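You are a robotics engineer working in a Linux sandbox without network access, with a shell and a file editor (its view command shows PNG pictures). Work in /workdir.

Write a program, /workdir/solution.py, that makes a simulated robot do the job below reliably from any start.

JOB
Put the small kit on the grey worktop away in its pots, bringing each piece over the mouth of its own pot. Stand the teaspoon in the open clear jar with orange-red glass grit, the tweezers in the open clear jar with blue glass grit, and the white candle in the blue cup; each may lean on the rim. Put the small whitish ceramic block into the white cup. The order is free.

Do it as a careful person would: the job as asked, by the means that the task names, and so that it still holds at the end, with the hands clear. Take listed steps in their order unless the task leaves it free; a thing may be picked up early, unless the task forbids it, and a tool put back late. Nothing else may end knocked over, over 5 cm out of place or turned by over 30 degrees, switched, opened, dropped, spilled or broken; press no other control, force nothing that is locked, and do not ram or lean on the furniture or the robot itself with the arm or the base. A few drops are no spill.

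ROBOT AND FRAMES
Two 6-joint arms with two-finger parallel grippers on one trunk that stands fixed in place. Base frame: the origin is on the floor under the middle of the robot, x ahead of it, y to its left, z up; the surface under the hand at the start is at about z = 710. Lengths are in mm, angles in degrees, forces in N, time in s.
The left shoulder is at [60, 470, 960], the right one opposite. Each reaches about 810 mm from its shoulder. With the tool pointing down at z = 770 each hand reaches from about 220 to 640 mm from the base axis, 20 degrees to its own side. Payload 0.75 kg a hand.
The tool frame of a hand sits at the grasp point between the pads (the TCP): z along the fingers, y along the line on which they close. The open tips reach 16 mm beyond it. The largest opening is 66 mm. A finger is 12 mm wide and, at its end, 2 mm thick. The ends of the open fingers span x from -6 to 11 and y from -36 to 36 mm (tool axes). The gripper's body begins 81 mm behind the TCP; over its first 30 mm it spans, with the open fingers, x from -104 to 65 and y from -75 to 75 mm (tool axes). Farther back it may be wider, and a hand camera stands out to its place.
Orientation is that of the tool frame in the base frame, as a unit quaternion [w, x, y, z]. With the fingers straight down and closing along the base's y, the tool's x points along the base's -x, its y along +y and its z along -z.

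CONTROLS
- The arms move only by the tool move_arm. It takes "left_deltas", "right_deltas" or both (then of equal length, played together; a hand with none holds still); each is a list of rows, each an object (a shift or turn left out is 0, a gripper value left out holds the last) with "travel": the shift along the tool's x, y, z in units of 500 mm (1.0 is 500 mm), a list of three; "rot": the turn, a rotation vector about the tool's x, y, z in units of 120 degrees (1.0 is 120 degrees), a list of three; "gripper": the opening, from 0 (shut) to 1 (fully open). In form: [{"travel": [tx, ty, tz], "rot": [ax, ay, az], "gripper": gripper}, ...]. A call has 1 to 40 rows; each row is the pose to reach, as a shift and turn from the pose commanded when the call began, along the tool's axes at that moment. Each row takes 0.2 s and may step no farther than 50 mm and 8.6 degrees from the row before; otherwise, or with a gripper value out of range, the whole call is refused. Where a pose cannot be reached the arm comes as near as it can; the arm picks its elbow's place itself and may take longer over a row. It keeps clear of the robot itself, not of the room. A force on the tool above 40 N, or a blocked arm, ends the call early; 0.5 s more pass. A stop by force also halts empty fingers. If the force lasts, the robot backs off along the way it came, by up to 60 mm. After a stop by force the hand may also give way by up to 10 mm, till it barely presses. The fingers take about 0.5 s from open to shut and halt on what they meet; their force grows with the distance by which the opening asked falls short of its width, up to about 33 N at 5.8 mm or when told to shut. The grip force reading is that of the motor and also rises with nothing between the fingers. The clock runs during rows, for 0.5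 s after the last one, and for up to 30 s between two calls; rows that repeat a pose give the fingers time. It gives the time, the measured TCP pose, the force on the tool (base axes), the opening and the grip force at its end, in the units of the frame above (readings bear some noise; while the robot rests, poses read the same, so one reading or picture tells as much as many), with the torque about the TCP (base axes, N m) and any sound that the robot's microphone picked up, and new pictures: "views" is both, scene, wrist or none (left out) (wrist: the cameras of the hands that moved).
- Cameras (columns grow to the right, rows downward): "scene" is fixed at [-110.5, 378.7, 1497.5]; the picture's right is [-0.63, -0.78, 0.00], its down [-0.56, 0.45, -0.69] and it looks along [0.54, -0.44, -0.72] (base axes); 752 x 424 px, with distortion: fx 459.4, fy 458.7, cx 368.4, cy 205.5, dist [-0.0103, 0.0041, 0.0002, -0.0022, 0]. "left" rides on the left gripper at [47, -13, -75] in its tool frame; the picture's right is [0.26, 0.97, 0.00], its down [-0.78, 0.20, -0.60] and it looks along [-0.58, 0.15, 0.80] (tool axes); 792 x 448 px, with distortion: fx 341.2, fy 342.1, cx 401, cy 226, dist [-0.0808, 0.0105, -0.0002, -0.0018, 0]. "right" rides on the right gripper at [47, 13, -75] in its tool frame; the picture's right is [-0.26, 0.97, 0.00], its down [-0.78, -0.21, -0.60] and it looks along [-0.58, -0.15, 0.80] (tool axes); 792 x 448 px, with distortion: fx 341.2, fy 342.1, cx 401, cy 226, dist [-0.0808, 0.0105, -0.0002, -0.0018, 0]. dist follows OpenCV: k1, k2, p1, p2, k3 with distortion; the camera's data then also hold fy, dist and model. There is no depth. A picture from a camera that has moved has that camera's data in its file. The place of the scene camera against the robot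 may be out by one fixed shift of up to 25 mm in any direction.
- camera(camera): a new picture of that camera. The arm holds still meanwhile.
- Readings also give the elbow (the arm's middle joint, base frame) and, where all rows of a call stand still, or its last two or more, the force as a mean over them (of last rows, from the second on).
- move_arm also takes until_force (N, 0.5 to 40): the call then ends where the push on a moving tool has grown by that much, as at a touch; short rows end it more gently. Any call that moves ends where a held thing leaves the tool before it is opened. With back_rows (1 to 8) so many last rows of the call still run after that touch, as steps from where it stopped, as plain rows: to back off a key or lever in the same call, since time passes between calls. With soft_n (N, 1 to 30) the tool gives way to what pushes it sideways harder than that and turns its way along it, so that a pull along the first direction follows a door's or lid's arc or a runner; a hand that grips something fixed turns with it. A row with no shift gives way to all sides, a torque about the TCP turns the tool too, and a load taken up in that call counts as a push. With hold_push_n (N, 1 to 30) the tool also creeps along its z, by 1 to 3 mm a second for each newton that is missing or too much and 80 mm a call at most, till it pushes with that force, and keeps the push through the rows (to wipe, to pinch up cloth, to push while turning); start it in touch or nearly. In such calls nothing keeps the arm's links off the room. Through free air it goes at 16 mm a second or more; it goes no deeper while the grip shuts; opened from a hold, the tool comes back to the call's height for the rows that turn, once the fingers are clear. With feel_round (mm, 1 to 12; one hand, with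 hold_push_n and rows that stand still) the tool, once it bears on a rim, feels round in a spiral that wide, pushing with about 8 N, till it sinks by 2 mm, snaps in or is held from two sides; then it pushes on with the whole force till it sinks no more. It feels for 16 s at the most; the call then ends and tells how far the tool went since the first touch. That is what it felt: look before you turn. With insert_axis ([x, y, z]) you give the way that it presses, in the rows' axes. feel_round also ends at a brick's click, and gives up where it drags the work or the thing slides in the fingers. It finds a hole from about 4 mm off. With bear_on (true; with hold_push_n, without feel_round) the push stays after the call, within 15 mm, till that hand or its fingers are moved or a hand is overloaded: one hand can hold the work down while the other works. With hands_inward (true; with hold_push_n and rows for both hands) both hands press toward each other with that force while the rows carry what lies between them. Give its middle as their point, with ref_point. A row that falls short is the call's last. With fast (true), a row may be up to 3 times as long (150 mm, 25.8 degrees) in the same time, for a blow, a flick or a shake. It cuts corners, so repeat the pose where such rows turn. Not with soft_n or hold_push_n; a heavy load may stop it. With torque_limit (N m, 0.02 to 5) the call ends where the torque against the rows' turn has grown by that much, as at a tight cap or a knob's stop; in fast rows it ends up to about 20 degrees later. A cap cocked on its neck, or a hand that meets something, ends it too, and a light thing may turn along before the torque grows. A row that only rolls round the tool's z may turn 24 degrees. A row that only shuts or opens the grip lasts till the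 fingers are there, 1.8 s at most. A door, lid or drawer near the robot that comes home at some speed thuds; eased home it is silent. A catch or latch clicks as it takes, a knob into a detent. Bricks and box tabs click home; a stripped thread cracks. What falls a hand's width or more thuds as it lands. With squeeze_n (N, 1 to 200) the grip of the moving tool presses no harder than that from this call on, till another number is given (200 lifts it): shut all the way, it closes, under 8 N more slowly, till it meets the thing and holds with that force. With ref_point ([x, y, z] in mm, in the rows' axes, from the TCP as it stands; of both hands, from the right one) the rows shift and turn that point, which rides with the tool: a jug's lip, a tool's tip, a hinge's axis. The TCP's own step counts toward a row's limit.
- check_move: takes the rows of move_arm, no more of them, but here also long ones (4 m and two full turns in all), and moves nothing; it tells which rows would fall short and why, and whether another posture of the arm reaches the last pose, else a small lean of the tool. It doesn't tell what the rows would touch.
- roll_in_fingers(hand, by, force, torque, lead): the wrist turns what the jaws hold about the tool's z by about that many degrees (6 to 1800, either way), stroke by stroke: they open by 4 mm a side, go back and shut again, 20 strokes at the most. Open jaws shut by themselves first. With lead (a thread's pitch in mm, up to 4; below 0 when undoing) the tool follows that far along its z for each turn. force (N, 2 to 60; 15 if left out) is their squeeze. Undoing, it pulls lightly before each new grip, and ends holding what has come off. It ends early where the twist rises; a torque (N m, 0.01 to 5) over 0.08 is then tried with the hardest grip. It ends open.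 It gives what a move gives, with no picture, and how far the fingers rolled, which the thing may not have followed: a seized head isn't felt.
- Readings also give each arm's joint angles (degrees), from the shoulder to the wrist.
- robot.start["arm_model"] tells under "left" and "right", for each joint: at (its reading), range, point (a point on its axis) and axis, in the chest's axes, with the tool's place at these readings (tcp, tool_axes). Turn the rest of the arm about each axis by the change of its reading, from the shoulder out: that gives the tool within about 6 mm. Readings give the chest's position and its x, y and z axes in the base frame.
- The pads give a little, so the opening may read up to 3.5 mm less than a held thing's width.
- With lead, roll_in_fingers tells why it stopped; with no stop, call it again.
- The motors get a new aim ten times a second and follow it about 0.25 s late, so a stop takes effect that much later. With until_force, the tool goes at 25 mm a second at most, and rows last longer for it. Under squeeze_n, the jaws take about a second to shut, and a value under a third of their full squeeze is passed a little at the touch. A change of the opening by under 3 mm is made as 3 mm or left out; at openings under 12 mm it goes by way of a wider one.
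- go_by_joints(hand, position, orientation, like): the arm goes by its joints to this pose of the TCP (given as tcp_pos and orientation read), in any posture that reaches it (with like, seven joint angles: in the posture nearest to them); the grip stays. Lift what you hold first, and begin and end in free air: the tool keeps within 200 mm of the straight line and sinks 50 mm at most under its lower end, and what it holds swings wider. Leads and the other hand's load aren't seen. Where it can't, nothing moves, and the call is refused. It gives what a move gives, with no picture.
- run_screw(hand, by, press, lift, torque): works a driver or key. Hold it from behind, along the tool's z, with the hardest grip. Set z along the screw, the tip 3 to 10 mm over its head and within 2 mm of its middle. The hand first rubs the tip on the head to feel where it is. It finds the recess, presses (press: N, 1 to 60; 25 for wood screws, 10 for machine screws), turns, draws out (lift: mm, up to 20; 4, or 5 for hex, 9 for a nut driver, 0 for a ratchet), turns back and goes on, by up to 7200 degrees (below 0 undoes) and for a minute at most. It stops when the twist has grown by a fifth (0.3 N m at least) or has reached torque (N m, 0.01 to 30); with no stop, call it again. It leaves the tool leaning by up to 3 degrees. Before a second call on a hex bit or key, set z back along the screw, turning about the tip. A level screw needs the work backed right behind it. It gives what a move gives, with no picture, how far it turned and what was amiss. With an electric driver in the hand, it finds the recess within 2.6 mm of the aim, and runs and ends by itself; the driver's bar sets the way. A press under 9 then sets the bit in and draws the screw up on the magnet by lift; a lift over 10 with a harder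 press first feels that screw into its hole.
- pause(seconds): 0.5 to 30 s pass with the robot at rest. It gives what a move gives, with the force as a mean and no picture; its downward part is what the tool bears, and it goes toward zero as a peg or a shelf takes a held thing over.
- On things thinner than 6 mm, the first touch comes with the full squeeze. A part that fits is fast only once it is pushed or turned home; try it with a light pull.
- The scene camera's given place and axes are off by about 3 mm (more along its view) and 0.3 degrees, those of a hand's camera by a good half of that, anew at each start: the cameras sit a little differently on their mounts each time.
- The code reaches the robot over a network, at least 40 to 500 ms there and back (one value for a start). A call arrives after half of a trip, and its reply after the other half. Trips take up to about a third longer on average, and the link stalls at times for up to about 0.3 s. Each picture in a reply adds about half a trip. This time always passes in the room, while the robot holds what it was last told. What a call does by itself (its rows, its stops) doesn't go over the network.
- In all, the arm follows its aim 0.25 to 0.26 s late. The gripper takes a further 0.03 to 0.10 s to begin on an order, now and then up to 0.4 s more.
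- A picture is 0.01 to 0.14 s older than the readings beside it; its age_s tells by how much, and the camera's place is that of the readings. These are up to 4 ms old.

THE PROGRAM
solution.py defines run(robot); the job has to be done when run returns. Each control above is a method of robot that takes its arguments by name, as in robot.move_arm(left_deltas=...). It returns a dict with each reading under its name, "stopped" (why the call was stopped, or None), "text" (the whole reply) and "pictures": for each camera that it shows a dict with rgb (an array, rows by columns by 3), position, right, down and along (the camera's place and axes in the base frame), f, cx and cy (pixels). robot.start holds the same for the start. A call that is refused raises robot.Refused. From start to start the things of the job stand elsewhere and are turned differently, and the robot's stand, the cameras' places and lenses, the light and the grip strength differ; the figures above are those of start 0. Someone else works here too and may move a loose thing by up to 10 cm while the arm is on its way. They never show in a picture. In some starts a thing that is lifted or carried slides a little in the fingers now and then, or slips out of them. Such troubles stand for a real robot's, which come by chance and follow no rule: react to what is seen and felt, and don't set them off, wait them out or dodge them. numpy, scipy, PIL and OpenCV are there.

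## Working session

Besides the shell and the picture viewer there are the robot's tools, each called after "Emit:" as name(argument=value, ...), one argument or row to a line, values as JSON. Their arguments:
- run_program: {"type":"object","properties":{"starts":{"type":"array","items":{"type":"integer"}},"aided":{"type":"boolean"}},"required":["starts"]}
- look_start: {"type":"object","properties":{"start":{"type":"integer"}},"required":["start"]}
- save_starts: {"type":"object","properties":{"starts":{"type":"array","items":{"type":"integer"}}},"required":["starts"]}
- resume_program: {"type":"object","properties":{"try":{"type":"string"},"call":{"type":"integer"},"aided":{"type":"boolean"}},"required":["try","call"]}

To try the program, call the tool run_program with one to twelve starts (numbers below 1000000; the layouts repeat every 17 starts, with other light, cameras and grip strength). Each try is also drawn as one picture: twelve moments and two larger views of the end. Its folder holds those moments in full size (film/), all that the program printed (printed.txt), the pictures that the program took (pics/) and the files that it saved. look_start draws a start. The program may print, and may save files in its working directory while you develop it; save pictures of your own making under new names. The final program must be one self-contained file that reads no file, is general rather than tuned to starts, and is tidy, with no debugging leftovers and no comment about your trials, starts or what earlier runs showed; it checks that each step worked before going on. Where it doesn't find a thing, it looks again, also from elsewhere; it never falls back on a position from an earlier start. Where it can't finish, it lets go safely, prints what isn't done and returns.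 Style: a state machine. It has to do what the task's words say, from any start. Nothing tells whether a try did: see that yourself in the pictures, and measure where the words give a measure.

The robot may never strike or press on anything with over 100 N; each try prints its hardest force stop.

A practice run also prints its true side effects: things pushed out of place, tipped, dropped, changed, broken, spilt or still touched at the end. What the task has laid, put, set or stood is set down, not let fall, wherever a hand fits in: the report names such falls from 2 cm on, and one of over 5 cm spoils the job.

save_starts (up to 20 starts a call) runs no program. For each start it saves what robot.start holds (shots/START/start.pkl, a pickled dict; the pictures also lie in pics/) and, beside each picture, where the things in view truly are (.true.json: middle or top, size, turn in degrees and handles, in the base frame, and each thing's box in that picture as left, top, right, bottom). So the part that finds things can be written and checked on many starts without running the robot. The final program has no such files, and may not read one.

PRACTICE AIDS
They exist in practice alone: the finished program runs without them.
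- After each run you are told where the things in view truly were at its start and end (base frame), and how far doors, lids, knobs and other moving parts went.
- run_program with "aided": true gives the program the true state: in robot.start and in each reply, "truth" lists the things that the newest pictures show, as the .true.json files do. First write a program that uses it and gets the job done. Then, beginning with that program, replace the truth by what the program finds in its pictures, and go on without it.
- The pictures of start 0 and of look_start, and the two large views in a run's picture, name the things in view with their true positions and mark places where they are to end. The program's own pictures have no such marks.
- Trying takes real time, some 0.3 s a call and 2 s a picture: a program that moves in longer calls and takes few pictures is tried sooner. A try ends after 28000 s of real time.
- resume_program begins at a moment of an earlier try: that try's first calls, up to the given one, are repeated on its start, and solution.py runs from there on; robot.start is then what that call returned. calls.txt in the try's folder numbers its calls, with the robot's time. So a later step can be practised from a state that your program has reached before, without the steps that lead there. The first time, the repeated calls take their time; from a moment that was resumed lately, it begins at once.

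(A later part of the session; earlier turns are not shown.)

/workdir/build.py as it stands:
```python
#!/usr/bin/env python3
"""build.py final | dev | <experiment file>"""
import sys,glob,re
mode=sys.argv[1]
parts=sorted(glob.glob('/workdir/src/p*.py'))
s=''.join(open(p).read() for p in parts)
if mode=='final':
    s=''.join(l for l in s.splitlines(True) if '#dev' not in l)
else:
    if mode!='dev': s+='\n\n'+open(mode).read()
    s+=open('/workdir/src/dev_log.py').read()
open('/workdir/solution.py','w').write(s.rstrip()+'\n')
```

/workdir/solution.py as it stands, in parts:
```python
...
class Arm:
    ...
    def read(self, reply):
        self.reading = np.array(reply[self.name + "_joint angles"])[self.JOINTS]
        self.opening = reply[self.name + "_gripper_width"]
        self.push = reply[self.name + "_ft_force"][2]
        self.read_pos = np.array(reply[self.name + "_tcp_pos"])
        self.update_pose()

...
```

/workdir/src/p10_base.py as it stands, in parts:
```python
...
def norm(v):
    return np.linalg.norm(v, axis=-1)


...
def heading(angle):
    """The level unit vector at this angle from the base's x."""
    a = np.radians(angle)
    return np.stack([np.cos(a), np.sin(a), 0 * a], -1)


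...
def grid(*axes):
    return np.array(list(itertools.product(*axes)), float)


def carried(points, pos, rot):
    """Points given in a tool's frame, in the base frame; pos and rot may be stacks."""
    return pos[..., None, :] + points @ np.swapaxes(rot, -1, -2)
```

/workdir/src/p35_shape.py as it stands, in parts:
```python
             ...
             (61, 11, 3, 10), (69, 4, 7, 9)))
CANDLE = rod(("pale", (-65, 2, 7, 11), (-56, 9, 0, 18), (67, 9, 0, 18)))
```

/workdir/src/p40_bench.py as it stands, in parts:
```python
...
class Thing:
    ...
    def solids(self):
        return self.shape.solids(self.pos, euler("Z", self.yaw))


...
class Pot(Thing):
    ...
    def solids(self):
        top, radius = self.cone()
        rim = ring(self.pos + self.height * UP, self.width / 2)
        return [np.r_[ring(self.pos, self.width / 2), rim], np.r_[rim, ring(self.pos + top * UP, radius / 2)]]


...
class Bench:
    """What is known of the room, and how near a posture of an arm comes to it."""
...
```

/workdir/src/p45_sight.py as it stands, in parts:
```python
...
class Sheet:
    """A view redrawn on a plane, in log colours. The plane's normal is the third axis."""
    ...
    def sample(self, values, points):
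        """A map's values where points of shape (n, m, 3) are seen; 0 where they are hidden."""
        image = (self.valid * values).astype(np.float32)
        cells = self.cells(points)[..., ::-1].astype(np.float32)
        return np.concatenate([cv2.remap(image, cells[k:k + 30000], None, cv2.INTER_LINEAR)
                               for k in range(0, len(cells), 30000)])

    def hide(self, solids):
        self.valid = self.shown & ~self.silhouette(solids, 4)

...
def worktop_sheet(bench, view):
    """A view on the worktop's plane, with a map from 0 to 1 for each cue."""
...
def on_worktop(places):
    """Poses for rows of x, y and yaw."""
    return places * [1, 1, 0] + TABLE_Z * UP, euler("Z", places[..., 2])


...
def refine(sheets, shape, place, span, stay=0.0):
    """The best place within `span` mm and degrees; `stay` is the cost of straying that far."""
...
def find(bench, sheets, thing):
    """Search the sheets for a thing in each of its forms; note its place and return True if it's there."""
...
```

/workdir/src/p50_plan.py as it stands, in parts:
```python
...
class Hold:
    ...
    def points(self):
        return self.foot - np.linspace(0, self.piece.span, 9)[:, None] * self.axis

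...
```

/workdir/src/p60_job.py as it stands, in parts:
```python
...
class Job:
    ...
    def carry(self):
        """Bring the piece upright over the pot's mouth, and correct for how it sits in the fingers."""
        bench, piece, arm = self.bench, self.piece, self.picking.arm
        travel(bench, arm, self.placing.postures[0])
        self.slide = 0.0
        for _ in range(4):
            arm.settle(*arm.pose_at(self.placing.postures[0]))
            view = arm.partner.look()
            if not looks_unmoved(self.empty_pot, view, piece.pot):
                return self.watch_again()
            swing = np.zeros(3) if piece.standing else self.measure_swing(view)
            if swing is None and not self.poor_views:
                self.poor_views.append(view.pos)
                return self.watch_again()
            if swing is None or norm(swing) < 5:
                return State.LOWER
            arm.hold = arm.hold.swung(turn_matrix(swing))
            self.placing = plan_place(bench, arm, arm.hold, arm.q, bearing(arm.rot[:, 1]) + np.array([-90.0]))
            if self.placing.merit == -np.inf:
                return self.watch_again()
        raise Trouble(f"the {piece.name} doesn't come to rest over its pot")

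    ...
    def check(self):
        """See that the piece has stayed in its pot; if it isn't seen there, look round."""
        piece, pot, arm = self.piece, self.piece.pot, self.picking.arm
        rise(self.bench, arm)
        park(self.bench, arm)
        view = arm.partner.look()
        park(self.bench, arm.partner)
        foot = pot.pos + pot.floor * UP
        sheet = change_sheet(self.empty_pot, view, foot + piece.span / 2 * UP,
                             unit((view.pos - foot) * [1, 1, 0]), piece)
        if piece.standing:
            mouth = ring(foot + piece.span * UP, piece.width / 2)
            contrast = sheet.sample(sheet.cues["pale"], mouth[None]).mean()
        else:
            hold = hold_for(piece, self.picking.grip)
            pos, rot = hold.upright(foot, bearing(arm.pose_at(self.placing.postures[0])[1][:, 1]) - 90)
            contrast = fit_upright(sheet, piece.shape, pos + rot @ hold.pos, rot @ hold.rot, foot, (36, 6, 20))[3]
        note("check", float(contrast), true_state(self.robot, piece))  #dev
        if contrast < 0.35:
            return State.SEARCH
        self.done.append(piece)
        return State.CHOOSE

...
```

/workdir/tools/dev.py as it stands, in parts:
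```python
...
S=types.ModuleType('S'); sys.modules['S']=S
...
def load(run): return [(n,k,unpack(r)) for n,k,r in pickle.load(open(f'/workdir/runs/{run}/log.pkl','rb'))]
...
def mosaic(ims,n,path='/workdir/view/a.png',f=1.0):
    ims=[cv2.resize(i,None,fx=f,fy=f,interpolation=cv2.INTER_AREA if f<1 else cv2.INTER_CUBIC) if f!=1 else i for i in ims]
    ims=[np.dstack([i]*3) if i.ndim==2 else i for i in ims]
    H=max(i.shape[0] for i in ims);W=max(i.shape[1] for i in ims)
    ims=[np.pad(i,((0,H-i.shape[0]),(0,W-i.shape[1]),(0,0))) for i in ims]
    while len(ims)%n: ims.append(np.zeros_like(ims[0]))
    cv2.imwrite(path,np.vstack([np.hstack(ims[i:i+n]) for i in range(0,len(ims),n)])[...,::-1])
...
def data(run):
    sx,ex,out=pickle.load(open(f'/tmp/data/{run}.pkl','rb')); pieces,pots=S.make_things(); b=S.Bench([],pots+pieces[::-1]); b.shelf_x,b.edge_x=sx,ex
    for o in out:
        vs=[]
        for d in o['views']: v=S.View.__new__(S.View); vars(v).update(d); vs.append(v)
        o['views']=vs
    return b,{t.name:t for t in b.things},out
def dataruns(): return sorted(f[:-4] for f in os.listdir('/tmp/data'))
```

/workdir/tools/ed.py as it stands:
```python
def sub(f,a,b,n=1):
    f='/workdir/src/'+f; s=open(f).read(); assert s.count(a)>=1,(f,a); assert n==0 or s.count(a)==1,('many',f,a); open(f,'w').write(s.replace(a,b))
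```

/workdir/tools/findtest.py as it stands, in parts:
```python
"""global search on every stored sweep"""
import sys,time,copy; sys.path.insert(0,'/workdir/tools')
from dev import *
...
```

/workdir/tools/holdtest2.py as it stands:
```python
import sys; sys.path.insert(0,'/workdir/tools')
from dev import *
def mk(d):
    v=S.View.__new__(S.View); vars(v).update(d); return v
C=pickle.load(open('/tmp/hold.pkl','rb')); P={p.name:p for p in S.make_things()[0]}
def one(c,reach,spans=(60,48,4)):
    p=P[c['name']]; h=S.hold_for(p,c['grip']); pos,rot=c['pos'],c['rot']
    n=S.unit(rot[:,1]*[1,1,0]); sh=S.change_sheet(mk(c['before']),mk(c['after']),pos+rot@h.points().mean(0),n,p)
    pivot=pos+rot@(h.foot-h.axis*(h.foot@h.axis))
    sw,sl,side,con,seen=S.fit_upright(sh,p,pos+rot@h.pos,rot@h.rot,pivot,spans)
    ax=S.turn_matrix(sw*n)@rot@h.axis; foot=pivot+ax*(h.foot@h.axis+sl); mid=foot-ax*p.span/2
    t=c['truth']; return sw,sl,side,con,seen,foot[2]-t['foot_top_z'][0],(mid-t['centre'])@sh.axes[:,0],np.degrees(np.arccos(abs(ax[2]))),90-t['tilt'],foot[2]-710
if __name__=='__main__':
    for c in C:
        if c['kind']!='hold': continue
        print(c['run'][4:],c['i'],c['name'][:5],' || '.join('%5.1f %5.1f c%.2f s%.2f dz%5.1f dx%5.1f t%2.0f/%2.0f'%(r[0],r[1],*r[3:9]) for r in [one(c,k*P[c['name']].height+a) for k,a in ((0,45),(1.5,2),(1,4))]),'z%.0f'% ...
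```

```bash
cd /workdir && cat > /tmp/e3.py <<'E'
import sys; sys.path.insert(0,'/workdir/tools')
from ed import sub
sub('p60_job.py','if contrast < 0.35:','if contrast < 0.3:')
sub('p60_job.py','''            if swing is None or norm(swing) < 5:
''','''            if swing is None or norm(swing) < min(6.5, np.degrees(12 / norm(arm.hold.foot))):
''')
E
python3 /tmp/e3.py && (OMP_NUM_THREADS=1 timeout 570 python3 tools/findtest.py 2>&1 | tail -25)
```

```text
008_start11 98 -red grit 3/0 c9.1 | blue grit 3/0 c7.3 | blue cup 4/0 c8.7 | white cup 4/0 c9.4 | candle 4/-0 c9.4 | block 1/1 c9.3 | teaspoon 4/-0 c8.2 | tweezers 5/-1 c8.9 37
008_start14 98 -red grit 8/0 c6.3 | blue grit 6/0 c7.9 | blue cup 6/0 c8.7 | white cup 9/0 c8.6 | candle 3/0 c9.4 | block 7/0 c9.4 | teaspoon 8/1 c8.6 | tweezers 7/-0 c8.4 38
008_start15 98 -red grit 4/0 c6.6 | blue grit 4/0 c7.3 | blue cup 7/0 c9.2 | white cup 3/0 c9.0 | candle 7/0 c9.3 | block 3/-2 c9.2 | teaspoon 3/1 c8.7 | tweezers 4/1 c8.0 39
008_start16 98 -red grit 4/0 c8.2 | blue grit 3/0 c6.6 | blue cup 4/0 c9.3 | white cup 5/0 c8.0 | candle 3/-1 c9.6 | block 5/2 c9.1 | teaspoon 3/-0 c8.1 | tweezers 4/1 c8.4 38
008_start2 98 -red grit 5/0 c8.6 | blue grit 5/0 c9.3 | blue cup 5/0 c9.4 | white cup 5/0 c8.5 | candle 5/-1 c9.1 | block 6/2 c8.1 | teaspoon 6/1 c7.7 | tweezers 4/0 c8.8 38
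008_start24 98 -red grit 2/0 c7.1 | blue grit 4/0 c8.2 | blue cup 7/0 c9.4 | white cup 1/0 c7.7 | candle 5/1 c9.3 | block 3/-0 c8.6 | teaspoon 4/0 c8.2 | tweezers 5/1 c8.6 40
008_start9 98 -red grit 10/0 c6.4 | blue grit 10/0 c6.8 | blue cup 9/0 c9.3 | white cup 12/0 c7.7 !!!! | candle 9/-0 c9.4 | block 11/1 c9.1 | teaspoon 12/0 c8.6 !!!! | tweezers 9/1 c7.9 39
009_start0 98 -red grit 6/0 c7.2 | blue grit 5/0 c9.8 | blue cup 6/0 c8.9 | white cup 4/0 c9.5 | candle 5/0 c9.2 | block 4/3 c8.9 | teaspoon 3/1 c8.7 | tweezers 4/1 c8.7 22
009_start0 148 -red grit 5/0 c7.2 | blue grit 5/0 c9.8 | blue cup 6/0 c8.8 | white cup 5/0 c9.5 | candle 5/0 c9.2 | block 4/1 c9.0 | teaspoon 3/1 c8.7 | tweezers 4/1 c8.7 21
009_start1 98 -red grit 3/0 c9.1 | blue grit 2/0 c9.5 | blue cup 1/0 c9.5 | white cup 4/0 c8.8 | candle 1/0 c9.2 | block 2/-6 c9.6 !!!! | teaspoon 5/2 c8.0 | tweezers 1/1 c8.8 21
010_start0 98 -red grit 5/0 c7.0 | blue grit 5/0 c9.7 | blue cup 6/0 c8.7 | white cup 4/0 c9.6 | candle 5/1 c9.3 | block 5/1 c8.8 | teaspoon 3/1 c8.6 | tweezers 4/1 c8.7 22
010_start0 140 -red grit 5/0 c7.1 | blue grit 5/0 c9.6 | blue cup 6/0 c8.7 | white cup 5/0 c9.6 | candle 5/0 c9.2 | block 4/2 c8.7 | teaspoon 2/1 c8.6 | tweezers 3/1 c8.5 21
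010_start1 98 -red grit 4/0 c8.9 | blue grit 3/0 c9.5 | blue cup 3/0 c9.5 | white cup 6/0 c8.7 | candle 1/0 c9.3 | block 4/-4 c9.6 | teaspoon 5/1 c8.2 | tweezers 3/1 c8.8 22
010_start1 137 -red grit 4/0 c8.9 | blue grit 3/0 c9.5 | blue cup 2/0 c9.4 | white cup 5/0 c8.4 | candle 1/1 c9.3 | block 4/-3 c9.6 | teaspoon 6/1 c8.0 | tweezers 3/1 c8.8 22
011_start3 98 -red grit 2/0 c9.1 | blue grit 4/0 c8.4 | blue cup 2/0 c9.0 | white cup 3/0 c7.7 | candle 3/-0 c9.4 | block 4/-0 c9.4 | teaspoon 4/1 c7.7 | tweezers 2/0 c8.6 22
011_start3 185 -red grit 2/0 c9.1 | blue grit 4/0 c8.4 | blue cup 3/0 c8.8 | white cup 2/0 c7.7 | candle 1/-180 c9.3 !!!! | block 5/2 c9.6 | teaspoon 3/-2 c7.7 | tweezers absent c0.0 s0.0 21
011_start4 98 -red grit 5/0 c6.5 | blue grit 6/0 c9.1 | blue cup 4/0 c9.5 | white cup 7/0 c8.0 | candle 4/0 c9.3 | block 4/-1 c9.5 | teaspoon 7/-2 c7.5 | tweezers 4/1 c8.3 21
011_start4 346 -red grit 5/0 c5.8 | blue grit 6/0 c8.8 | blue cup 4/0 c9.5 | white cup 7/0 c7.6 | candle 5/0 c9.2 | block 4/-1 c9.4 | teaspoon absent c0.0 s0.0 | tweezers absent c0.0 s0.0 20
011_start5 98 -red grit 8/0 c7.2 | blue grit 8/0 c7.6 | blue cup 7/0 c9.5 | white cup 7/0 c8.1 | candle 8/-0 c9.2 | block 1/-0 c8.4 | teaspoon 6/0 c8.4 | tweezers 6/-0 c8.5 22
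011_start5 239 -red grit 8/0 c6.3 | blue grit 7/0 c6.9 | blue cup 7/0 c9.5 | white cup 8/0 c8.4 | candle 9/-0 c9.2 | block 2/-4 c9.2 | teaspoon absent c0.0 s0.0 | tweezers absent c0.0 s0.0 21
```

```bash
cd /workdir && cat tools/findtest.py; cat > /tmp/wk.py <<'E'
import sys; sys.path.insert(0,'/workdir/tools')
from dev import *
out=[]
for run in dataruns():
    b,T,O=data(run)
    for o in O:
        for t in b.things: t.pos=None
        sheets=[S.worktop_sheet(b,v) for v in o['views']]
        for t in b.things[:5]: S.find(b,sheets,t)
        c=T['candle']
        if c.pos is None: continue
        keep=[(dict(vars(v))) for v,s in zip(o['views'],sheets) if s.sample(1,c.pos[None,None]+np.array([[[0,0,9.]]]))[0,0]>0 or s.sample(1,(c.pos+np.outer([-60,60],S.heading(c.yaw)))[None]).max()>0]
        yaw=c.yaw+(180 if (run,o['i'])==('011_start3',185) else 0)
        out.append((run,o['i'],keep,np.r_[c.pos[:2],yaw],(b.shelf_x,b.edge_x),[s for t in b.things[:4] for s in t.solids()]))
pickle.dump(out,open('/tmp/wick.pkl','wb')); print(len(out))
E
OMP_NUM_THREADS=1 python3 /tmp/wk.py
```

```text
"""global search on every stored sweep"""
import sys,time,copy; sys.path.insert(0,'/workdir/tools')
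from dev import *
for run in (sys.argv[1:] or dataruns()):
    b,T,out=data(run)
    for o in [o for o in out if o['kind']=='sweep'][:2]:
        t0=time.time(); sh=[S.worktop_sheet(b,v) for v in o['views']]; N=[]; S.note=lambda *a:N.append(a); L=[]
        for t in b.things: t.pos=None
        for t in b.things:
            ok=S.find(b,sh,t); tr=o["T"].get(t.name); p,s=N[-1][3:5] if ok else (0,[0,0,0])
            on=tr is not None and (tr[3]<722 or isinstance(t,S.Pot) or t.name=='block' and tr[3]<737)
            if ok and on:
                ey=S.wrap(p[2]-tr[2],t.shape.turn) if t.shape.turn else 0; e=np.hypot(*(p[:2]-tr[:2]))
                L.append(f'{t.name[-9:]} {e:.0f}/{ey:.0f} c{s[1]:.1f}'+(' !!!!' if e>12 or abs(ey)>5 else ''))
            else: L.append(f'{t.name[-9:]} '+('absent' if not on else 'MISSED')+f' c{s[1]:.1f} s{s[2]:.1f}'+(' GHOST!!!!' if ok else ''))
        if run.startswith('008'):
            for t in b.things[4:]:
                c=copy.copy(t)
                if S.find(b,sh,c): L.append('GHOST '+t.name)
        print(run,o['i'],' | '.join(L),round(time.time()-t0),flush=True)Traceback (most recent call last):
  File "/tmp/wk.py", line 14, in <module>
    out.append((run,o['i'],keep,np.r_[c.pos[:2],yaw],(b.shelf_x,b.edge_x),[s for t in b.things[:4] for s in t.solids()]))
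                                                                                                            ~~~~~~~~^^
  File "sol", line 615, in solids
TypeError: unsupported operand type(s) for +: 'NoneType' and 'float'
```

```bash
cd /workdir && sed -i "s/for o in O:/for o in [o for o in O if o['kind']=='sweep'][:2]:/; s/for t in b.things\[:4\] for s/for t in b.things[:4] if t.pos is not None for s/" /tmp/wk.py && OMP_NUM_THREADS=1 python3 /tmp/wk.py && cat > /tmp/wk2.py <<'E'
import sys; sys.path.insert(0,'/workdir/tools')
from holdtest2 import *
ims=[]
for run,i,views,pl,(sx,ex),others in pickle.load(open('/tmp/wick.pkl','rb')):
    b=S.Bench([],[]); b.shelf_x,b.edge_x=sx,ex
    sh=[S.worktop_sheet(b,mk(v)) for v in views]
    for s in sh: s.hide(others)
    a,f=(S.refine(sh,S.CANDLE,pl+[0,0,k],6) for k in (0,180))
    print(run,i,len(sh),'right %.3f flipped %.3f  margin/seen %.3f'%(a.score,f.score,a.score/a.seen-f.score/f.seen),a.seen.round(1),f.seen.round(1))
    if (run,i) in (('011_start3',185),('011_start3',98),('011_start5',98)):
        for v,s in list(zip(views,sh))[:4]:
            ax=S.heading(pl[2]); fr=(np.r_[pl[:2],719]-90*ax-20*np.cross(S.UP,ax),np.array([ax,np.cross(S.UP,ax),S.UP]).T,(180,40))
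            S.Sheet.STEP=.5; z=S.Sheet(mk(v),*fr); S.Sheet.STEP=1.5
            im=np.clip(np.exp(z.colour)-8,0,255).astype(np.uint8); im[~z.shown]//=2
            cue=s.sample(s.cues['pale'],z.points.astype(np.float32))
            ims.append(np.hstack([im,np.dstack([(cue*255).astype(np.uint8)]*3)]))
mosaic(ims,8)
E
OMP_NUM_THREADS=1 python3 /tmp/wk2.py
```

```text
20
008_start11 98 8 right 0.401 flipped 0.291  margin/seen 0.022 5.4 5.6
008_start14 98 6 right 0.455 flipped 0.189  margin/seen 0.055 4.8 4.9
008_start15 98 6 right 0.366 flipped 0.237  margin/seen 0.033 4.0 4.0
008_start16 98 6 right 0.370 flipped 0.209  margin/seen 0.047 3.6 3.7
008_start2 98 9 right 0.297 flipped 0.166  margin/seen 0.021 6.4 6.4
008_start24 98 6 right 0.581 flipped 0.291  margin/seen 0.068 4.4 4.5
008_start9 98 7 right 0.446 flipped 0.189  margin/seen 0.051 5.1 5.1
009_start0 98 8 right 0.258 flipped -0.000  margin/seen 0.044 5.9 6.0
009_start0 148 8 right 0.281 flipped 0.133  margin/seen 0.025 6.0 6.1
009_start1 98 10 right 0.593 flipped 0.423  margin/seen 0.028 6.2 6.3
010_start0 98 8 right 0.544 flipped 0.298  margin/seen 0.042 5.9 6.0
010_start0 140 8 right 0.384 flipped 0.267  margin/seen 0.021 5.9 6.0
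010_start1 98 10 right 0.669 flipped 0.422  margin/seen 0.040 6.2 6.3
010_start1 137 8 right 0.486 flipped 0.411  margin/seen 0.013 6.0 6.0
011_start3 98 8 right 0.326 flipped 0.292  margin/seen 0.010 4.4 4.5
011_start3 185 8 right 0.175 flipped 0.201  margin/seen -0.004 4.7 4.9
011_start4 98 7 right 0.300 flipped 0.171  margin/seen 0.029 4.6 4.7
011_start4 346 7 right 0.273 flipped 0.181  margin/seen 0.020 4.8 4.9
011_start5 98 7 right 0.276 flipped 0.132  margin/seen 0.029 5.2 5.3
011_start5 239 8 right 0.238 flipped 0.119  margin/seen 0.021 5.7 5.8
```

View /workdir/view/a.png

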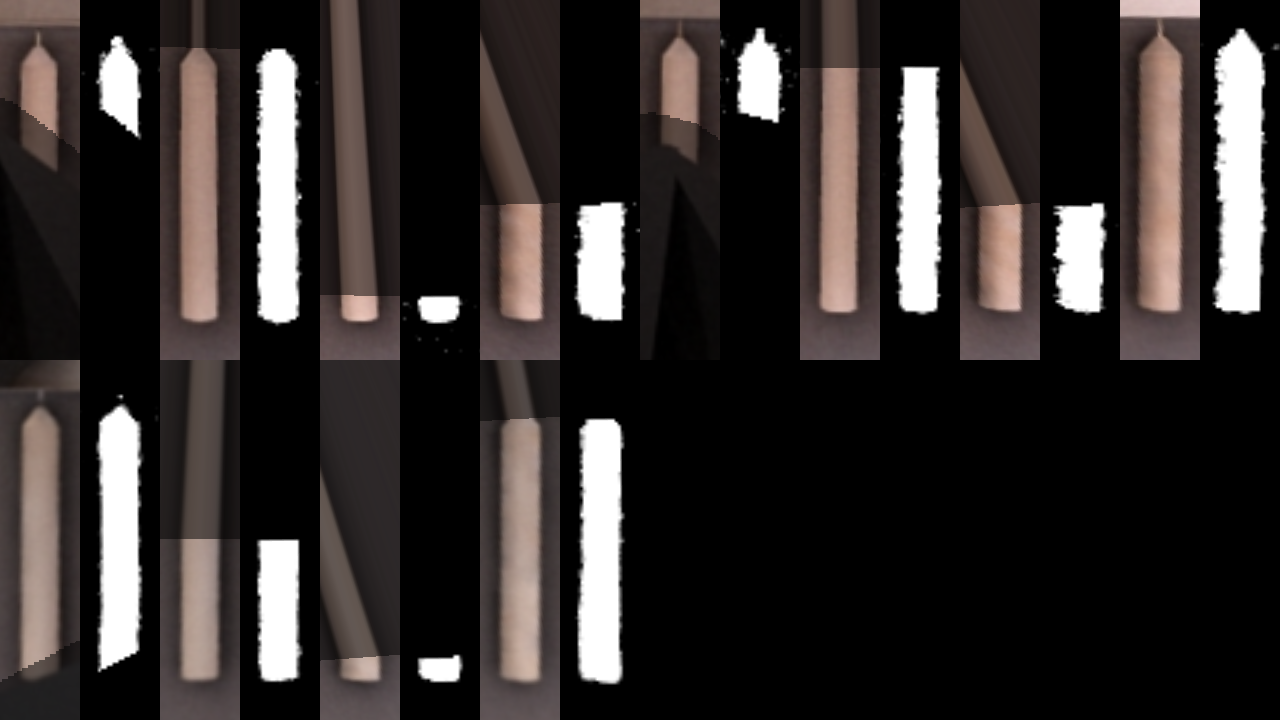

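```bash
cd /workdir && python3 - <<'E'
import sys; sys.path.insert(0,'/workdir/tools')
from ed import sub
sub('p35_shape.py','(-65, 2, 7, 11), (-56, 9, 0, 18)','(-68, 2, 7, 11), (-58, 9, 0, 18)')
E
cat > /tmp/wk3.py <<'E'
import sys; sys.path.insert(0,'/workdir/tools')
from holdtest2 import *
def tapers(sheets,place):
    local=S.grid(np.arange(42,84,1.),np.arange(-15,16,1.),(9,)); pts=S.carried(local,*S.on_worktop(place)).reshape(42,31,3); o=[]
    for s in sheets:
        if s.sample(1,pts).mean()>.9:
            w=s.sample(s.cues['pale'],pts).sum(1); p=np.clip(w/np.median(w[:8]),0,1)
            d=s.eye+s.origin-pts[25,15]
            o.append('%.1f(%d,%.0f)'%((4*p*(1-p))[8:].sum(),np.degrees(np.arctan2(d[2],abs(d@S.heading(place[2])))),s.sample(1,pts).mean()*100%100))
    return ' '.join(o)
for run,i,views,pl,(sx,ex),others in pickle.load(open('/tmp/wick.pkl','rb')):
    b=S.Bench([],[]); b.shelf_x,b.edge_x=sx,ex
    sh=[S.worktop_sheet(b,mk(v)) for v in views]
    for s in sh: s.hide(others)
    a,f=(S.refine(sh,S.CANDLE,pl+[0,0,k],6) for k in (0,180))
    print(run[1:3],run[9:],i,'%.3f'%(a.score/a.seen-f.score/f.seen),'FOOT',tapers(sh,a.place),'WICK',tapers(sh,a.place+[0,0,180]))
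E
OMP_NUM_THREADS=1 python3 /tmp/wk3.py
```

```text
08 11 98 0.054 FOOT 2.4(73,0) 4.1(75,0) 6.1(72,0) 6.0(68,0) 2.4(76,0) 6.2(73,0) 5.4(69,0) WICK 
08 14 98 0.078 FOOT 4.2(80,0) 4.2(79,0) 3.8(75,0) 3.8(79,0) 7.2(75,0) WICK 
08 15 98 0.063 FOOT 4.1(81,0) 6.1(80,0) 7.0(76,0) WICK 
08 16 98 0.096 FOOT 3.3(80,0) 2.6(79,0) 4.7(75,0) WICK 
08 2 98 0.068 FOOT 3.5(74,0) 4.4(76,0) 2.8(73,0) 6.1(76,0) 4.7(73,0) 3.9(70,0) WICK 
08 24 98 0.097 FOOT 2.4(84,0) 2.8(85,0) 4.0(81,0) 3.8(86,0) 6.4(82,0) WICK 
08 9 98 0.083 FOOT 2.1(79,0) 2.6(78,0) 6.3(74,0) 6.4(78,0) 5.3(74,0) WICK 
09 0 98 0.083 FOOT 3.1(74,0) 5.3(76,0) 2.4(73,0) 3.9(69,0) 4.0(75,0) 7.4(73,0) 8.7(69,0) WICK 
09 0 148 0.065 FOOT 3.6(74,0) 4.9(75,0) 3.1(73,0) 5.6(76,0) 3.4(73,0) 9.6(69,0) WICK 
09 1 98 0.064 FOOT 3.4(74,0) 4.7(76,0) 3.5(73,0) 6.9(75,0) 3.4(73,0) 7.1(69,0) WICK 
10 0 98 0.075 FOOT 4.9(74,0) 4.1(75,0) 2.4(73,0) 3.3(69,0) 11.7(75,0) 5.7(72,0) 10.6(68,0) WICK 
10 0 140 0.057 FOOT 3.4(74,0) 4.5(76,0) 2.8(73,0) 5.8(69,99) 3.8(75,0) 6.7(73,0) 6.7(69,0) WICK 
10 1 98 0.075 FOOT 4.4(74,0) 4.6(76,0) 3.3(73,0) 7.1(75,0) 6.8(72,0) 7.3(69,0) WICK 
10 1 137 0.066 FOOT 3.2(74,0) 1.9(75,0) 5.0(73,0) 7.1(75,0) 6.9(72,0) 8.8(68,0) WICK 
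11 3 98 0.066 FOOT 3.7(74,0) 4.1(76,0) 6.2(73,0) 4.5(70,100) WICK 
11 3 185 0.046 FOOT 4.9(74,0) 3.6(76,0) 2.1(73,0) 4.2(69,99) 6.0(76,100) 6.2(73,0) WICK 
11 4 98 0.092 FOOT 3.2(80,0) 3.0(79,0) 3.8(75,0) 2.9(79,0) 5.3(74,0) WICK 
11 4 346 0.034 FOOT 2.5(80,0) 2.5(79,0) 2.8(75,0) 5.8(79,0) 9.3(75,0) WICK 
11 5 98 0.067 FOOT 2.8(79,0) 2.8(79,0) 7.4(75,0) 3.8(79,0) 3.8(75,0) WICK 
11 5 239 0.060 FOOT 2.5(79,0) 4.0(78,0) 3.8(74,100) 6.8(79,0) 4.7(75,0) WICK 
```

```bash
cd /workdir && ./build.py dev && python3 -c "import ast;ast.parse(open('solution.py').read())"
```

```text
(no output)
```

Emit:
run_program(
  starts=[0,1,2,3,14,6],
  aided=true,
)

```text
start 0: the program ran to its end; ended at 607 s after 407 calls; force stops 0; side effects: none; picture: runs/013_start0/film.png
truly, at the start (base frame, mm): teaspoon middle [320.0, -46.0, 717.0], turned -102.0 degrees; jar use orange top [486.0, -21.0, 714.0], turned -41.0 degrees; tweezers middle [394.0, 130.0, 711.0], turned -108.0 degrees; jar use blue top [535.0, 119.0, 714.0], turned 84.0 degrees; spare candle middle [353.0, 330.0, 719.0], turned -90.0 degrees; cup top [514.0, 292.0, 714.0], turned 98.0 degrees; tall kiln post middle [416.0, -239.0, 735.0], turned -169.0 degrees; mixing cup middle [533.0, -159.0, 738.0], turned 73.0 degrees; frit jar middle [486.0, -21.0, 767.0], turned -41.0 degrees; frit stock jar middle [699.0, 310.0, 1065.0], turned -84.0 degrees; frit stock jar middle [704.0, 229.0, 1065.0], turned -82.0 degrees; jar lid middle [700.0, 239.0, 968.0], turned -109.0 degrees; jar lid middle [699.0, 310.0, 1117.0], turned -84.0 degrees; jar lid middle [701.0, 318.0, 968.0], turned -98.0 degrees; frit stock jar middle [693.0, 154.0, 1065.0], turned -104.0 degrees; jar lid middle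 [704.0, 229.0, 1117.0], turned -82.0 degrees
truly, at the end (base frame, mm): teaspoon middle [496.0, -24.0, 785.0], turned 166.0 degrees; jar use orange top [486.0, -21.0, 714.0], turned -41.0 degrees; tweezers middle [540.0, 106.0, 792.0], turned 100.0 degrees; jar use blue top [535.0, 119.0, 714.0], turned 84.0 degrees; spare candle middle [514.0, 291.0, 781.0], turned 104.0 degrees; tall kiln post middle [536.0, -163.0, 739.0], turned 57.0 degrees; mixing cup middle [534.0, -160.0, 738.0], turned 73.0 degrees; jar lid middle [701.0, 397.0, 1117.0], turned -89.0 degrees; frit stock jar middle [701.0, 397.0, 1065.0], turned -89.0 degrees; frit stock jar middle [700.0, 324.0, 1213.0], turned -88.0 degrees; powder stock jar middle [704.0, -333.0, 1137.0], turned -108.0 degrees; jar lid middle [693.0, -293.0, 1012.0], turned -86.0 degrees; powder stock jar middle [701.0, -259.0, 1137.0], turned -105.0 degrees; frit stock jar middle [700.0, 411.0, 1213.0], turned -103.0 degrees; powder stock jar middle [704.0, -413.0, 1137.0], turned -111.0 degrees; jar lid middle [704.0, 229.0, 1117.0], turned -82.0 degrees
truly, parts that move: tweezers arm turns from 0 (shut) to 4 (open) degrees: -0 at the start, -0 to -0 on the way, -0 at the end
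approach: the teaspoon is not where it was
approach: the candle is not where it was

start 1: the program ran to its end; ended at 735 s after 532 calls; force stops 0; side effects: none; picture: runs/013_start1/film.png
truly, at the start (base frame, mm): teaspoon middle [352.0, -229.0, 717.0], turned -101.0 degrees; jar use orange top [478.0, -43.0, 714.0], turned 106.0 degrees; tweezers middle [477.0, 353.0, 711.0], turned 81.0 degrees; jar use blue top [462.0, 92.0, 714.0], turned 93.0 degrees; spare candle middle [353.0, 280.0, 719.0], turned -90.0 degrees; cup top [512.0, 207.0, 714.0], turned 129.0 degrees; tall kiln post middle [515.0, -339.0, 735.0], turned -6.0 degrees; mixing cup middle [490.0, -208.0, 738.0], turned 45.0 degrees; frit jar middle [462.0, 92.0, 767.0], turned 93.0 degrees; mixing cup middle [512.0, 207.0, 738.0], turned 129.0 degrees; frit jar middle [478.0, -43.0, 767.0], turned 106.0 degrees; jar lid middle [700.0, 189.0, 968.0], turned -109.0 degrees; jar lid middle [701.0, 268.0, 968.0], turned -98.0 degrees; frit stock jar middle [699.0, 260.0, 1065.0], turned -84.0 degrees; tweezers arm middle [479.0, 365.0, 715.0], turned to -0.0 degrees (shut 0.0, open 4.0); frit stock jar middle [700.0, 189.0, 916.0], turned -109.0 degrees
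truly, at the end (base frame, mm): teaspoon middle [481.0, -33.0, 783.0], turned -99.0 degrees; jar use orange top [478.0, -43.0, 714.0], turned 106.0 degrees; tweezers middle [463.0, 105.0, 795.0], turned 91.0 degrees; jar use blue top [462.0, 92.0, 714.0], turned 93.0 degrees; spare candle middle [517.0, 203.0, 781.0], turned 38.0 degrees; cup top [514.0, 206.0, 714.0], turned 129.0 degrees; tall kiln post middle [487.0, -210.0, 739.0], turned -131.0 degrees; mixing cup middle [489.0, -209.0, 738.0], turned 44.0 degrees; jar lid middle [701.0, 347.0, 1117.0], turned -89.0 degrees; frit stock jar middle [701.0, 347.0, 1065.0], turned -89.0 degrees; jar lid middle [693.0, -343.0, 1012.0], turned -86.0 degrees; jar lid middle [699.0, 260.0, 1117.0], turned -84.0 degrees; powder stock jar middle [701.0, -309.0, 1137.0], turned -105.0 degrees; tweezers arm middle [464.0, 112.0, 806.0], turned to -0.0 degrees (shut 0.0, open 4.0); jar lid middle [700.0, 434.0, 1117.0], turned -91.0 degrees; frit stock jar middle [699.0, 260.0, 1065.0], turned -84.0 degrees
truly, parts that move: tweezers arm turns from 0 (shut) to 4 (open) degrees: -0 at the start, -0 to -0 on the way, -0 at the end
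grasp: the right arm stopped: stopped in row 4 (right hand): the held thing left the tool; the commanded pose is now the measured one
grasp: the fingers shut to 1 mm on the teaspoon
approach: the white cup is not where it was
approach: the candle is not where it was

start 2: the program ran to its end; ended at 504 s after 361 calls; force stops 0; side effects: none; picture: runs/013_start2/film.png
truly, at the start (base frame, mm): teaspoon middle [356.0, -175.0, 717.0], turned -152.0 degrees; jar use orange top [524.0, -43.0, 714.0], turned 26.0 degrees; tweezers middle [435.0, 112.0, 711.0], turned 86.0 degrees; jar use blue top [498.0, 83.0, 714.0], turned 166.0 degrees; spare candle middle [353.0, 280.0, 719.0], turned -90.0 degrees; cup top [489.0, 192.0, 714.0], turned 88.0 degrees; tall kiln post middle [344.0, -278.0, 735.0], turned 170.0 degrees; mixing cup middle [533.0, -292.0, 738.0], turned 11.0 degrees; frit jar middle [498.0, 83.0, 767.0], turned 166.0 degrees; tweezers arm middle [436.0, 125.0, 715.0], turned to -0.0 degrees (shut 0.0, open 4.0); mixing cup middle [489.0, 192.0, 738.0], turned 88.0 degrees; frit jar middle [524.0, -43.0, 767.0], turned 26.0 degrees; jar lid middle [698.0, -197.0, 1012.0], turned -96.0 degrees; jar lid middle [700.0, 189.0, 968.0], turned -109.0 degrees; frit stock jar middle [704.0, 179.0, 1065.0], turned -82.0 degrees; jar lid middle [704.0, 109.0, 968.0], turned -94.0 degrees
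truly, at the end (base frame, mm): teaspoon middle [533.0, -37.0, 786.0], turned -153.0 degrees; tweezers middle [498.0, 97.0, 801.0], turned 97.0 degrees; jar use blue top [498.0, 83.0, 714.0], turned 166.0 degrees; spare candle middle [490.0, 192.0, 781.0], turned 88.0 degrees; cup top [490.0, 191.0, 714.0], turned 88.0 degrees; tall kiln post middle [536.0, -292.0, 739.0], turned -121.0 degrees; mixing cup middle [535.0, -291.0, 738.0], turned 11.0 degrees; powder stock jar middle [701.0, -309.0, 1137.0], turned -105.0 degrees; powder stock jar middle [704.0, -383.0, 1137.0], turned -108.0 degrees; frit stock jar middle [701.0, 347.0, 1065.0], turned -89.0 degrees; frit stock jar middle [699.0, 260.0, 1065.0], turned -84.0 degrees; jar lid middle [704.0, -383.0, 1189.0], turned -108.0 degrees; frit stock jar middle [700.0, 434.0, 1065.0], turned -91.0 degrees; powder stock jar middle [704.0, -234.0, 1137.0], turned -85.0 degrees; frit stock jar middle [700.0, 274.0, 1213.0], turned -88.0 degrees; powder stock jar middle [693.0, -343.0, 960.0], turned -86.0 degrees
truly, parts that move: tweezers arm turns from 0 (shut) to 4 (open) degrees: -0 at the start, -0 to 0.1 on the way, -0 at the end
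approach: the tweezers is not where it was

start 3: the program ran to its end; ended at 722 s after 396 calls; force stops 0; side effects: none; picture: runs/013_start3/film.png
truly, at the start (base frame, mm): teaspoon middle [328.0, 30.0, 717.0], turned -161.0 degrees; jar use orange top [540.0, 41.0, 714.0], turned 122.0 degrees; tweezers middle [382.0, 141.0, 711.0], turned -33.0 degrees; jar use blue top [513.0, 214.0, 714.0], turned 46.0 degrees; spare candle middle [353.0, 380.0, 719.0], turned -90.0 degrees; cup top [518.0, 388.0, 714.0], turned -25.0 degrees; tall kiln post middle [471.0, -221.0, 735.0], turned 23.0 degrees; mixing cup middle [502.0, -130.0, 738.0], turned 144.0 degrees; frit jar middle [513.0, 214.0, 767.0], turned 46.0 degrees; mixing cup middle [518.0, 388.0, 738.0], turned -25.0 degrees; frit jar middle [540.0, 41.0, 767.0], turned 122.0 degrees; jar lid middle [700.0, 289.0, 968.0], turned -109.0 degrees; frit stock jar middle [699.0, 360.0, 1065.0], turned -84.0 degrees; jar lid middle [701.0, 368.0, 968.0], turned -98.0 degrees; frit stock jar middle [704.0, 279.0, 1065.0], turned -82.0 degrees; tweezers arm middle [392.0, 135.0, 715.0], turned to -0.0 degrees (shut 0.0, open 4.0)
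truly, at the end (base frame, mm): teaspoon middle [554.0, 43.0, 785.0], turned 158.0 degrees; jar use orange top [540.0, 41.0, 714.0], turned 122.0 degrees; tweezers middle [524.0, 204.0, 792.0], turned 137.0 degrees; jar use blue top [513.0, 214.0, 714.0], turned 46.0 degrees; spare candle middle [519.0, 391.0, 781.0], turned 91.0 degrees; tall kiln post middle [508.0, -132.0, 739.0], turned -51.0 degrees; mixing cup middle [501.0, -130.0, 738.0], turned 144.0 degrees; jar lid middle [699.0, 360.0, 1117.0], turned -84.0 degrees; frit stock jar middle [699.0, 360.0, 1065.0], turned -84.0 degrees; jar lid middle [704.0, 279.0, 1117.0], turned -82.0 degrees; tweezers arm middle [518.0, 205.0, 780.0], turned to -0.0 degrees (shut 0.0, open 4.0); frit stock jar middle [700.0, 375.0, 1213.0], turned -88.0 degrees; frit stock jar middle [704.0, 279.0, 1065.0], turned -82.0 degrees; jar lid middle [701.0, 447.0, 1117.0], turned -89.0 degrees; frit stock jar middle [701.0, 447.0, 1065.0], turned -89.0 degrees; frit stock jar middle [693.0, 204.0, 1065.0], turned -104.0 degrees
truly, parts that move: tweezers arm turns from 0 (shut) to 4 (open) degrees: -0 at the start, -0 to -0 on the way, -0 at the end
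approach: the tweezers is not where it was
approach: the jar with orange-red grit is not where it was

start 14: the program ran to its end; ended at 774 s after 521 calls; force stops 1, the hardest at 45 N; side effects: none; picture: runs/013_start14/film.png
truly, at the start (base frame, mm): teaspoon middle [363.0, -119.0, 717.0], turned 104.0 degrees; jar use orange top [490.0, -80.0, 714.0], turned -149.0 degrees; tweezers middle [520.0, 191.0, 711.0], turned -5.0 degrees; jar use blue top [426.0, 109.0, 714.0], turned 36.0 degrees; spare candle middle [303.0, 330.0, 719.0], turned -90.0 degrees; cup top [483.0, 269.0, 714.0], turned -177.0 degrees; tall kiln post middle [343.0, -298.0, 735.0], turned -123.0 degrees; mixing cup middle [458.0, -235.0, 738.0], turned -153.0 degrees; frit stock jar middle [643.0, 154.0, 1065.0], turned -104.0 degrees; frit jar middle [426.0, 109.0, 767.0], turned 36.0 degrees; frit stock jar middle [654.0, 229.0, 1065.0], turned -82.0 degrees; jar lid middle [650.0, 239.0, 968.0], turned -109.0 degrees; frit jar middle [490.0, -80.0, 767.0], turned -149.0 degrees; jar lid middle [654.0, 159.0, 968.0], turned -94.0 degrees; frit stock jar middle [649.0, 310.0, 1065.0], turned -84.0 degrees; jar lid middle [651.0, 318.0, 968.0], turned -98.0 degrees
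truly, at the end (base frame, mm): teaspoon middle [493.0, -69.0, 784.0], turned -70.0 degrees; jar use orange top [490.0, -80.0, 714.0], turned -149.0 degrees; tweezers middle [437.0, 99.0, 792.0], turned 143.0 degrees; jar use blue top [424.0, 106.0, 714.0], turned 39.0 degrees; spare candle middle [484.0, 267.0, 781.0], turned 4.0 degrees; cup top [484.0, 269.0, 714.0], turned -177.0 degrees; tall kiln post middle [463.0, -236.0, 739.0], turned -150.0 degrees; mixing cup middle [459.0, -234.0, 738.0], turned -153.0 degrees; powder stock jar middle [643.0, -293.0, 960.0], turned -86.0 degrees; powder stock jar middle [643.0, -254.0, 1315.0], turned -97.0 degrees; powder stock jar middle [656.0, -328.0, 1315.0], turned -92.0 degrees; powder stock jar middle [649.0, -408.0, 1315.0], turned -92.0 degrees; mixing cup middle [484.0, 269.0, 738.0], turned -177.0 degrees; tweezers arm middle [433.0, 104.0, 781.0], turned to -0.0 degrees (shut 0.0, open 4.0); frit jar middle [424.0, 106.0, 767.0], turned 39.0 degrees; frit stock jar middle [651.0, 493.0, 916.0], turned -101.0 degrees
truly, parts that move: tweezers arm turns from 0 (shut) to 4 (open) degrees: -0 at the start, -0 to 0.4 on the way, -0 at the end
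approach: the teaspoon is not where it was
grasp: the right arm stopped: stopped in row 4 (right hand): the held thing left the tool; the commanded pose is now the measured one
lay: the teaspoon slipped out of the right hand

start 6: the program ran to its end; ended at 611 s after 410 calls; force stops 0; side effects: none; picture: runs/013_start6/film.png
truly, at the start (base frame, mm): teaspoon middle [318.0, -85.0, 717.0], turned 14.0 degrees; jar use orange top [456.0, 11.0, 714.0], turned -70.0 degrees; tweezers middle [306.0, 232.0, 711.0], turned 65.0 degrees; jar use blue top [442.0, 115.0, 714.0], turned -170.0 degrees; spare candle middle [303.0, 330.0, 719.0], turned -90.0 degrees; cup top [445.0, 333.0, 714.0], turned 24.0 degrees; tall kiln post middle [434.0, -307.0, 735.0], turned -126.0 degrees; mixing cup middle [454.0, -110.0, 738.0], turned 111.0 degrees; mixing cup middle [445.0, 333.0, 738.0], turned 24.0 degrees; tweezers arm middle [311.0, 243.0, 715.0], turned to -0.0 degrees (shut 0.0, open 4.0); jar lid middle [650.0, 239.0, 968.0], turned -109.0 degrees; frit jar middle [442.0, 115.0, 767.0], turned -170.0 degrees; jar lid middle [651.0, 318.0, 968.0], turned -98.0 degrees; frit stock jar middle [649.0, 310.0, 1065.0], turned -84.0 degrees; frit stock jar middle [654.0, 229.0, 1065.0], turned -82.0 degrees; frit stock jar middle [650.0, 239.0, 916.0], turned -109.0 degrees
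truly, at the end (base frame, mm): teaspoon middle [454.0, 23.0, 785.0], turned -58.0 degrees; jar use orange top [456.0, 11.0, 714.0], turned -70.0 degrees; tweezers middle [433.0, 125.0, 796.0], turned 134.0 degrees; jar use blue top [442.0, 115.0, 714.0], turned -170.0 degrees; spare candle middle [448.0, 334.0, 781.0], turned 112.0 degrees; tall kiln post middle [455.0, -104.0, 739.0], turned -176.0 degrees; mixing cup middle [454.0, -110.0, 738.0], turned 110.0 degrees; powder stock jar middle [654.0, -333.0, 1137.0], turned -108.0 degrees; jar lid middle [643.0, -293.0, 1012.0], turned -86.0 degrees; jar lid middle [649.0, 310.0, 1117.0], turned -84.0 degrees; powder stock jar middle [654.0, -413.0, 1137.0], turned -111.0 degrees; powder stock jar middle [651.0, -259.0, 1137.0], turned -105.0 degrees; frit stock jar middle [649.0, 310.0, 1065.0], turned -84.0 degrees; jar lid middle [651.0, 397.0, 1117.0], turned -89.0 degrees; jar lid middle [651.0, -407.0, 1012.0], turned -92.0 degrees; jar lid middle [654.0, -333.0, 1189.0], turned -108.0 degrees
truly, parts that move: tweezers arm turns from 0 (shut) to 4 (open) degrees: -0 at the start, -0 to 0.1 on the way, -0 at the end
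approach: the white cup is not where it was
```

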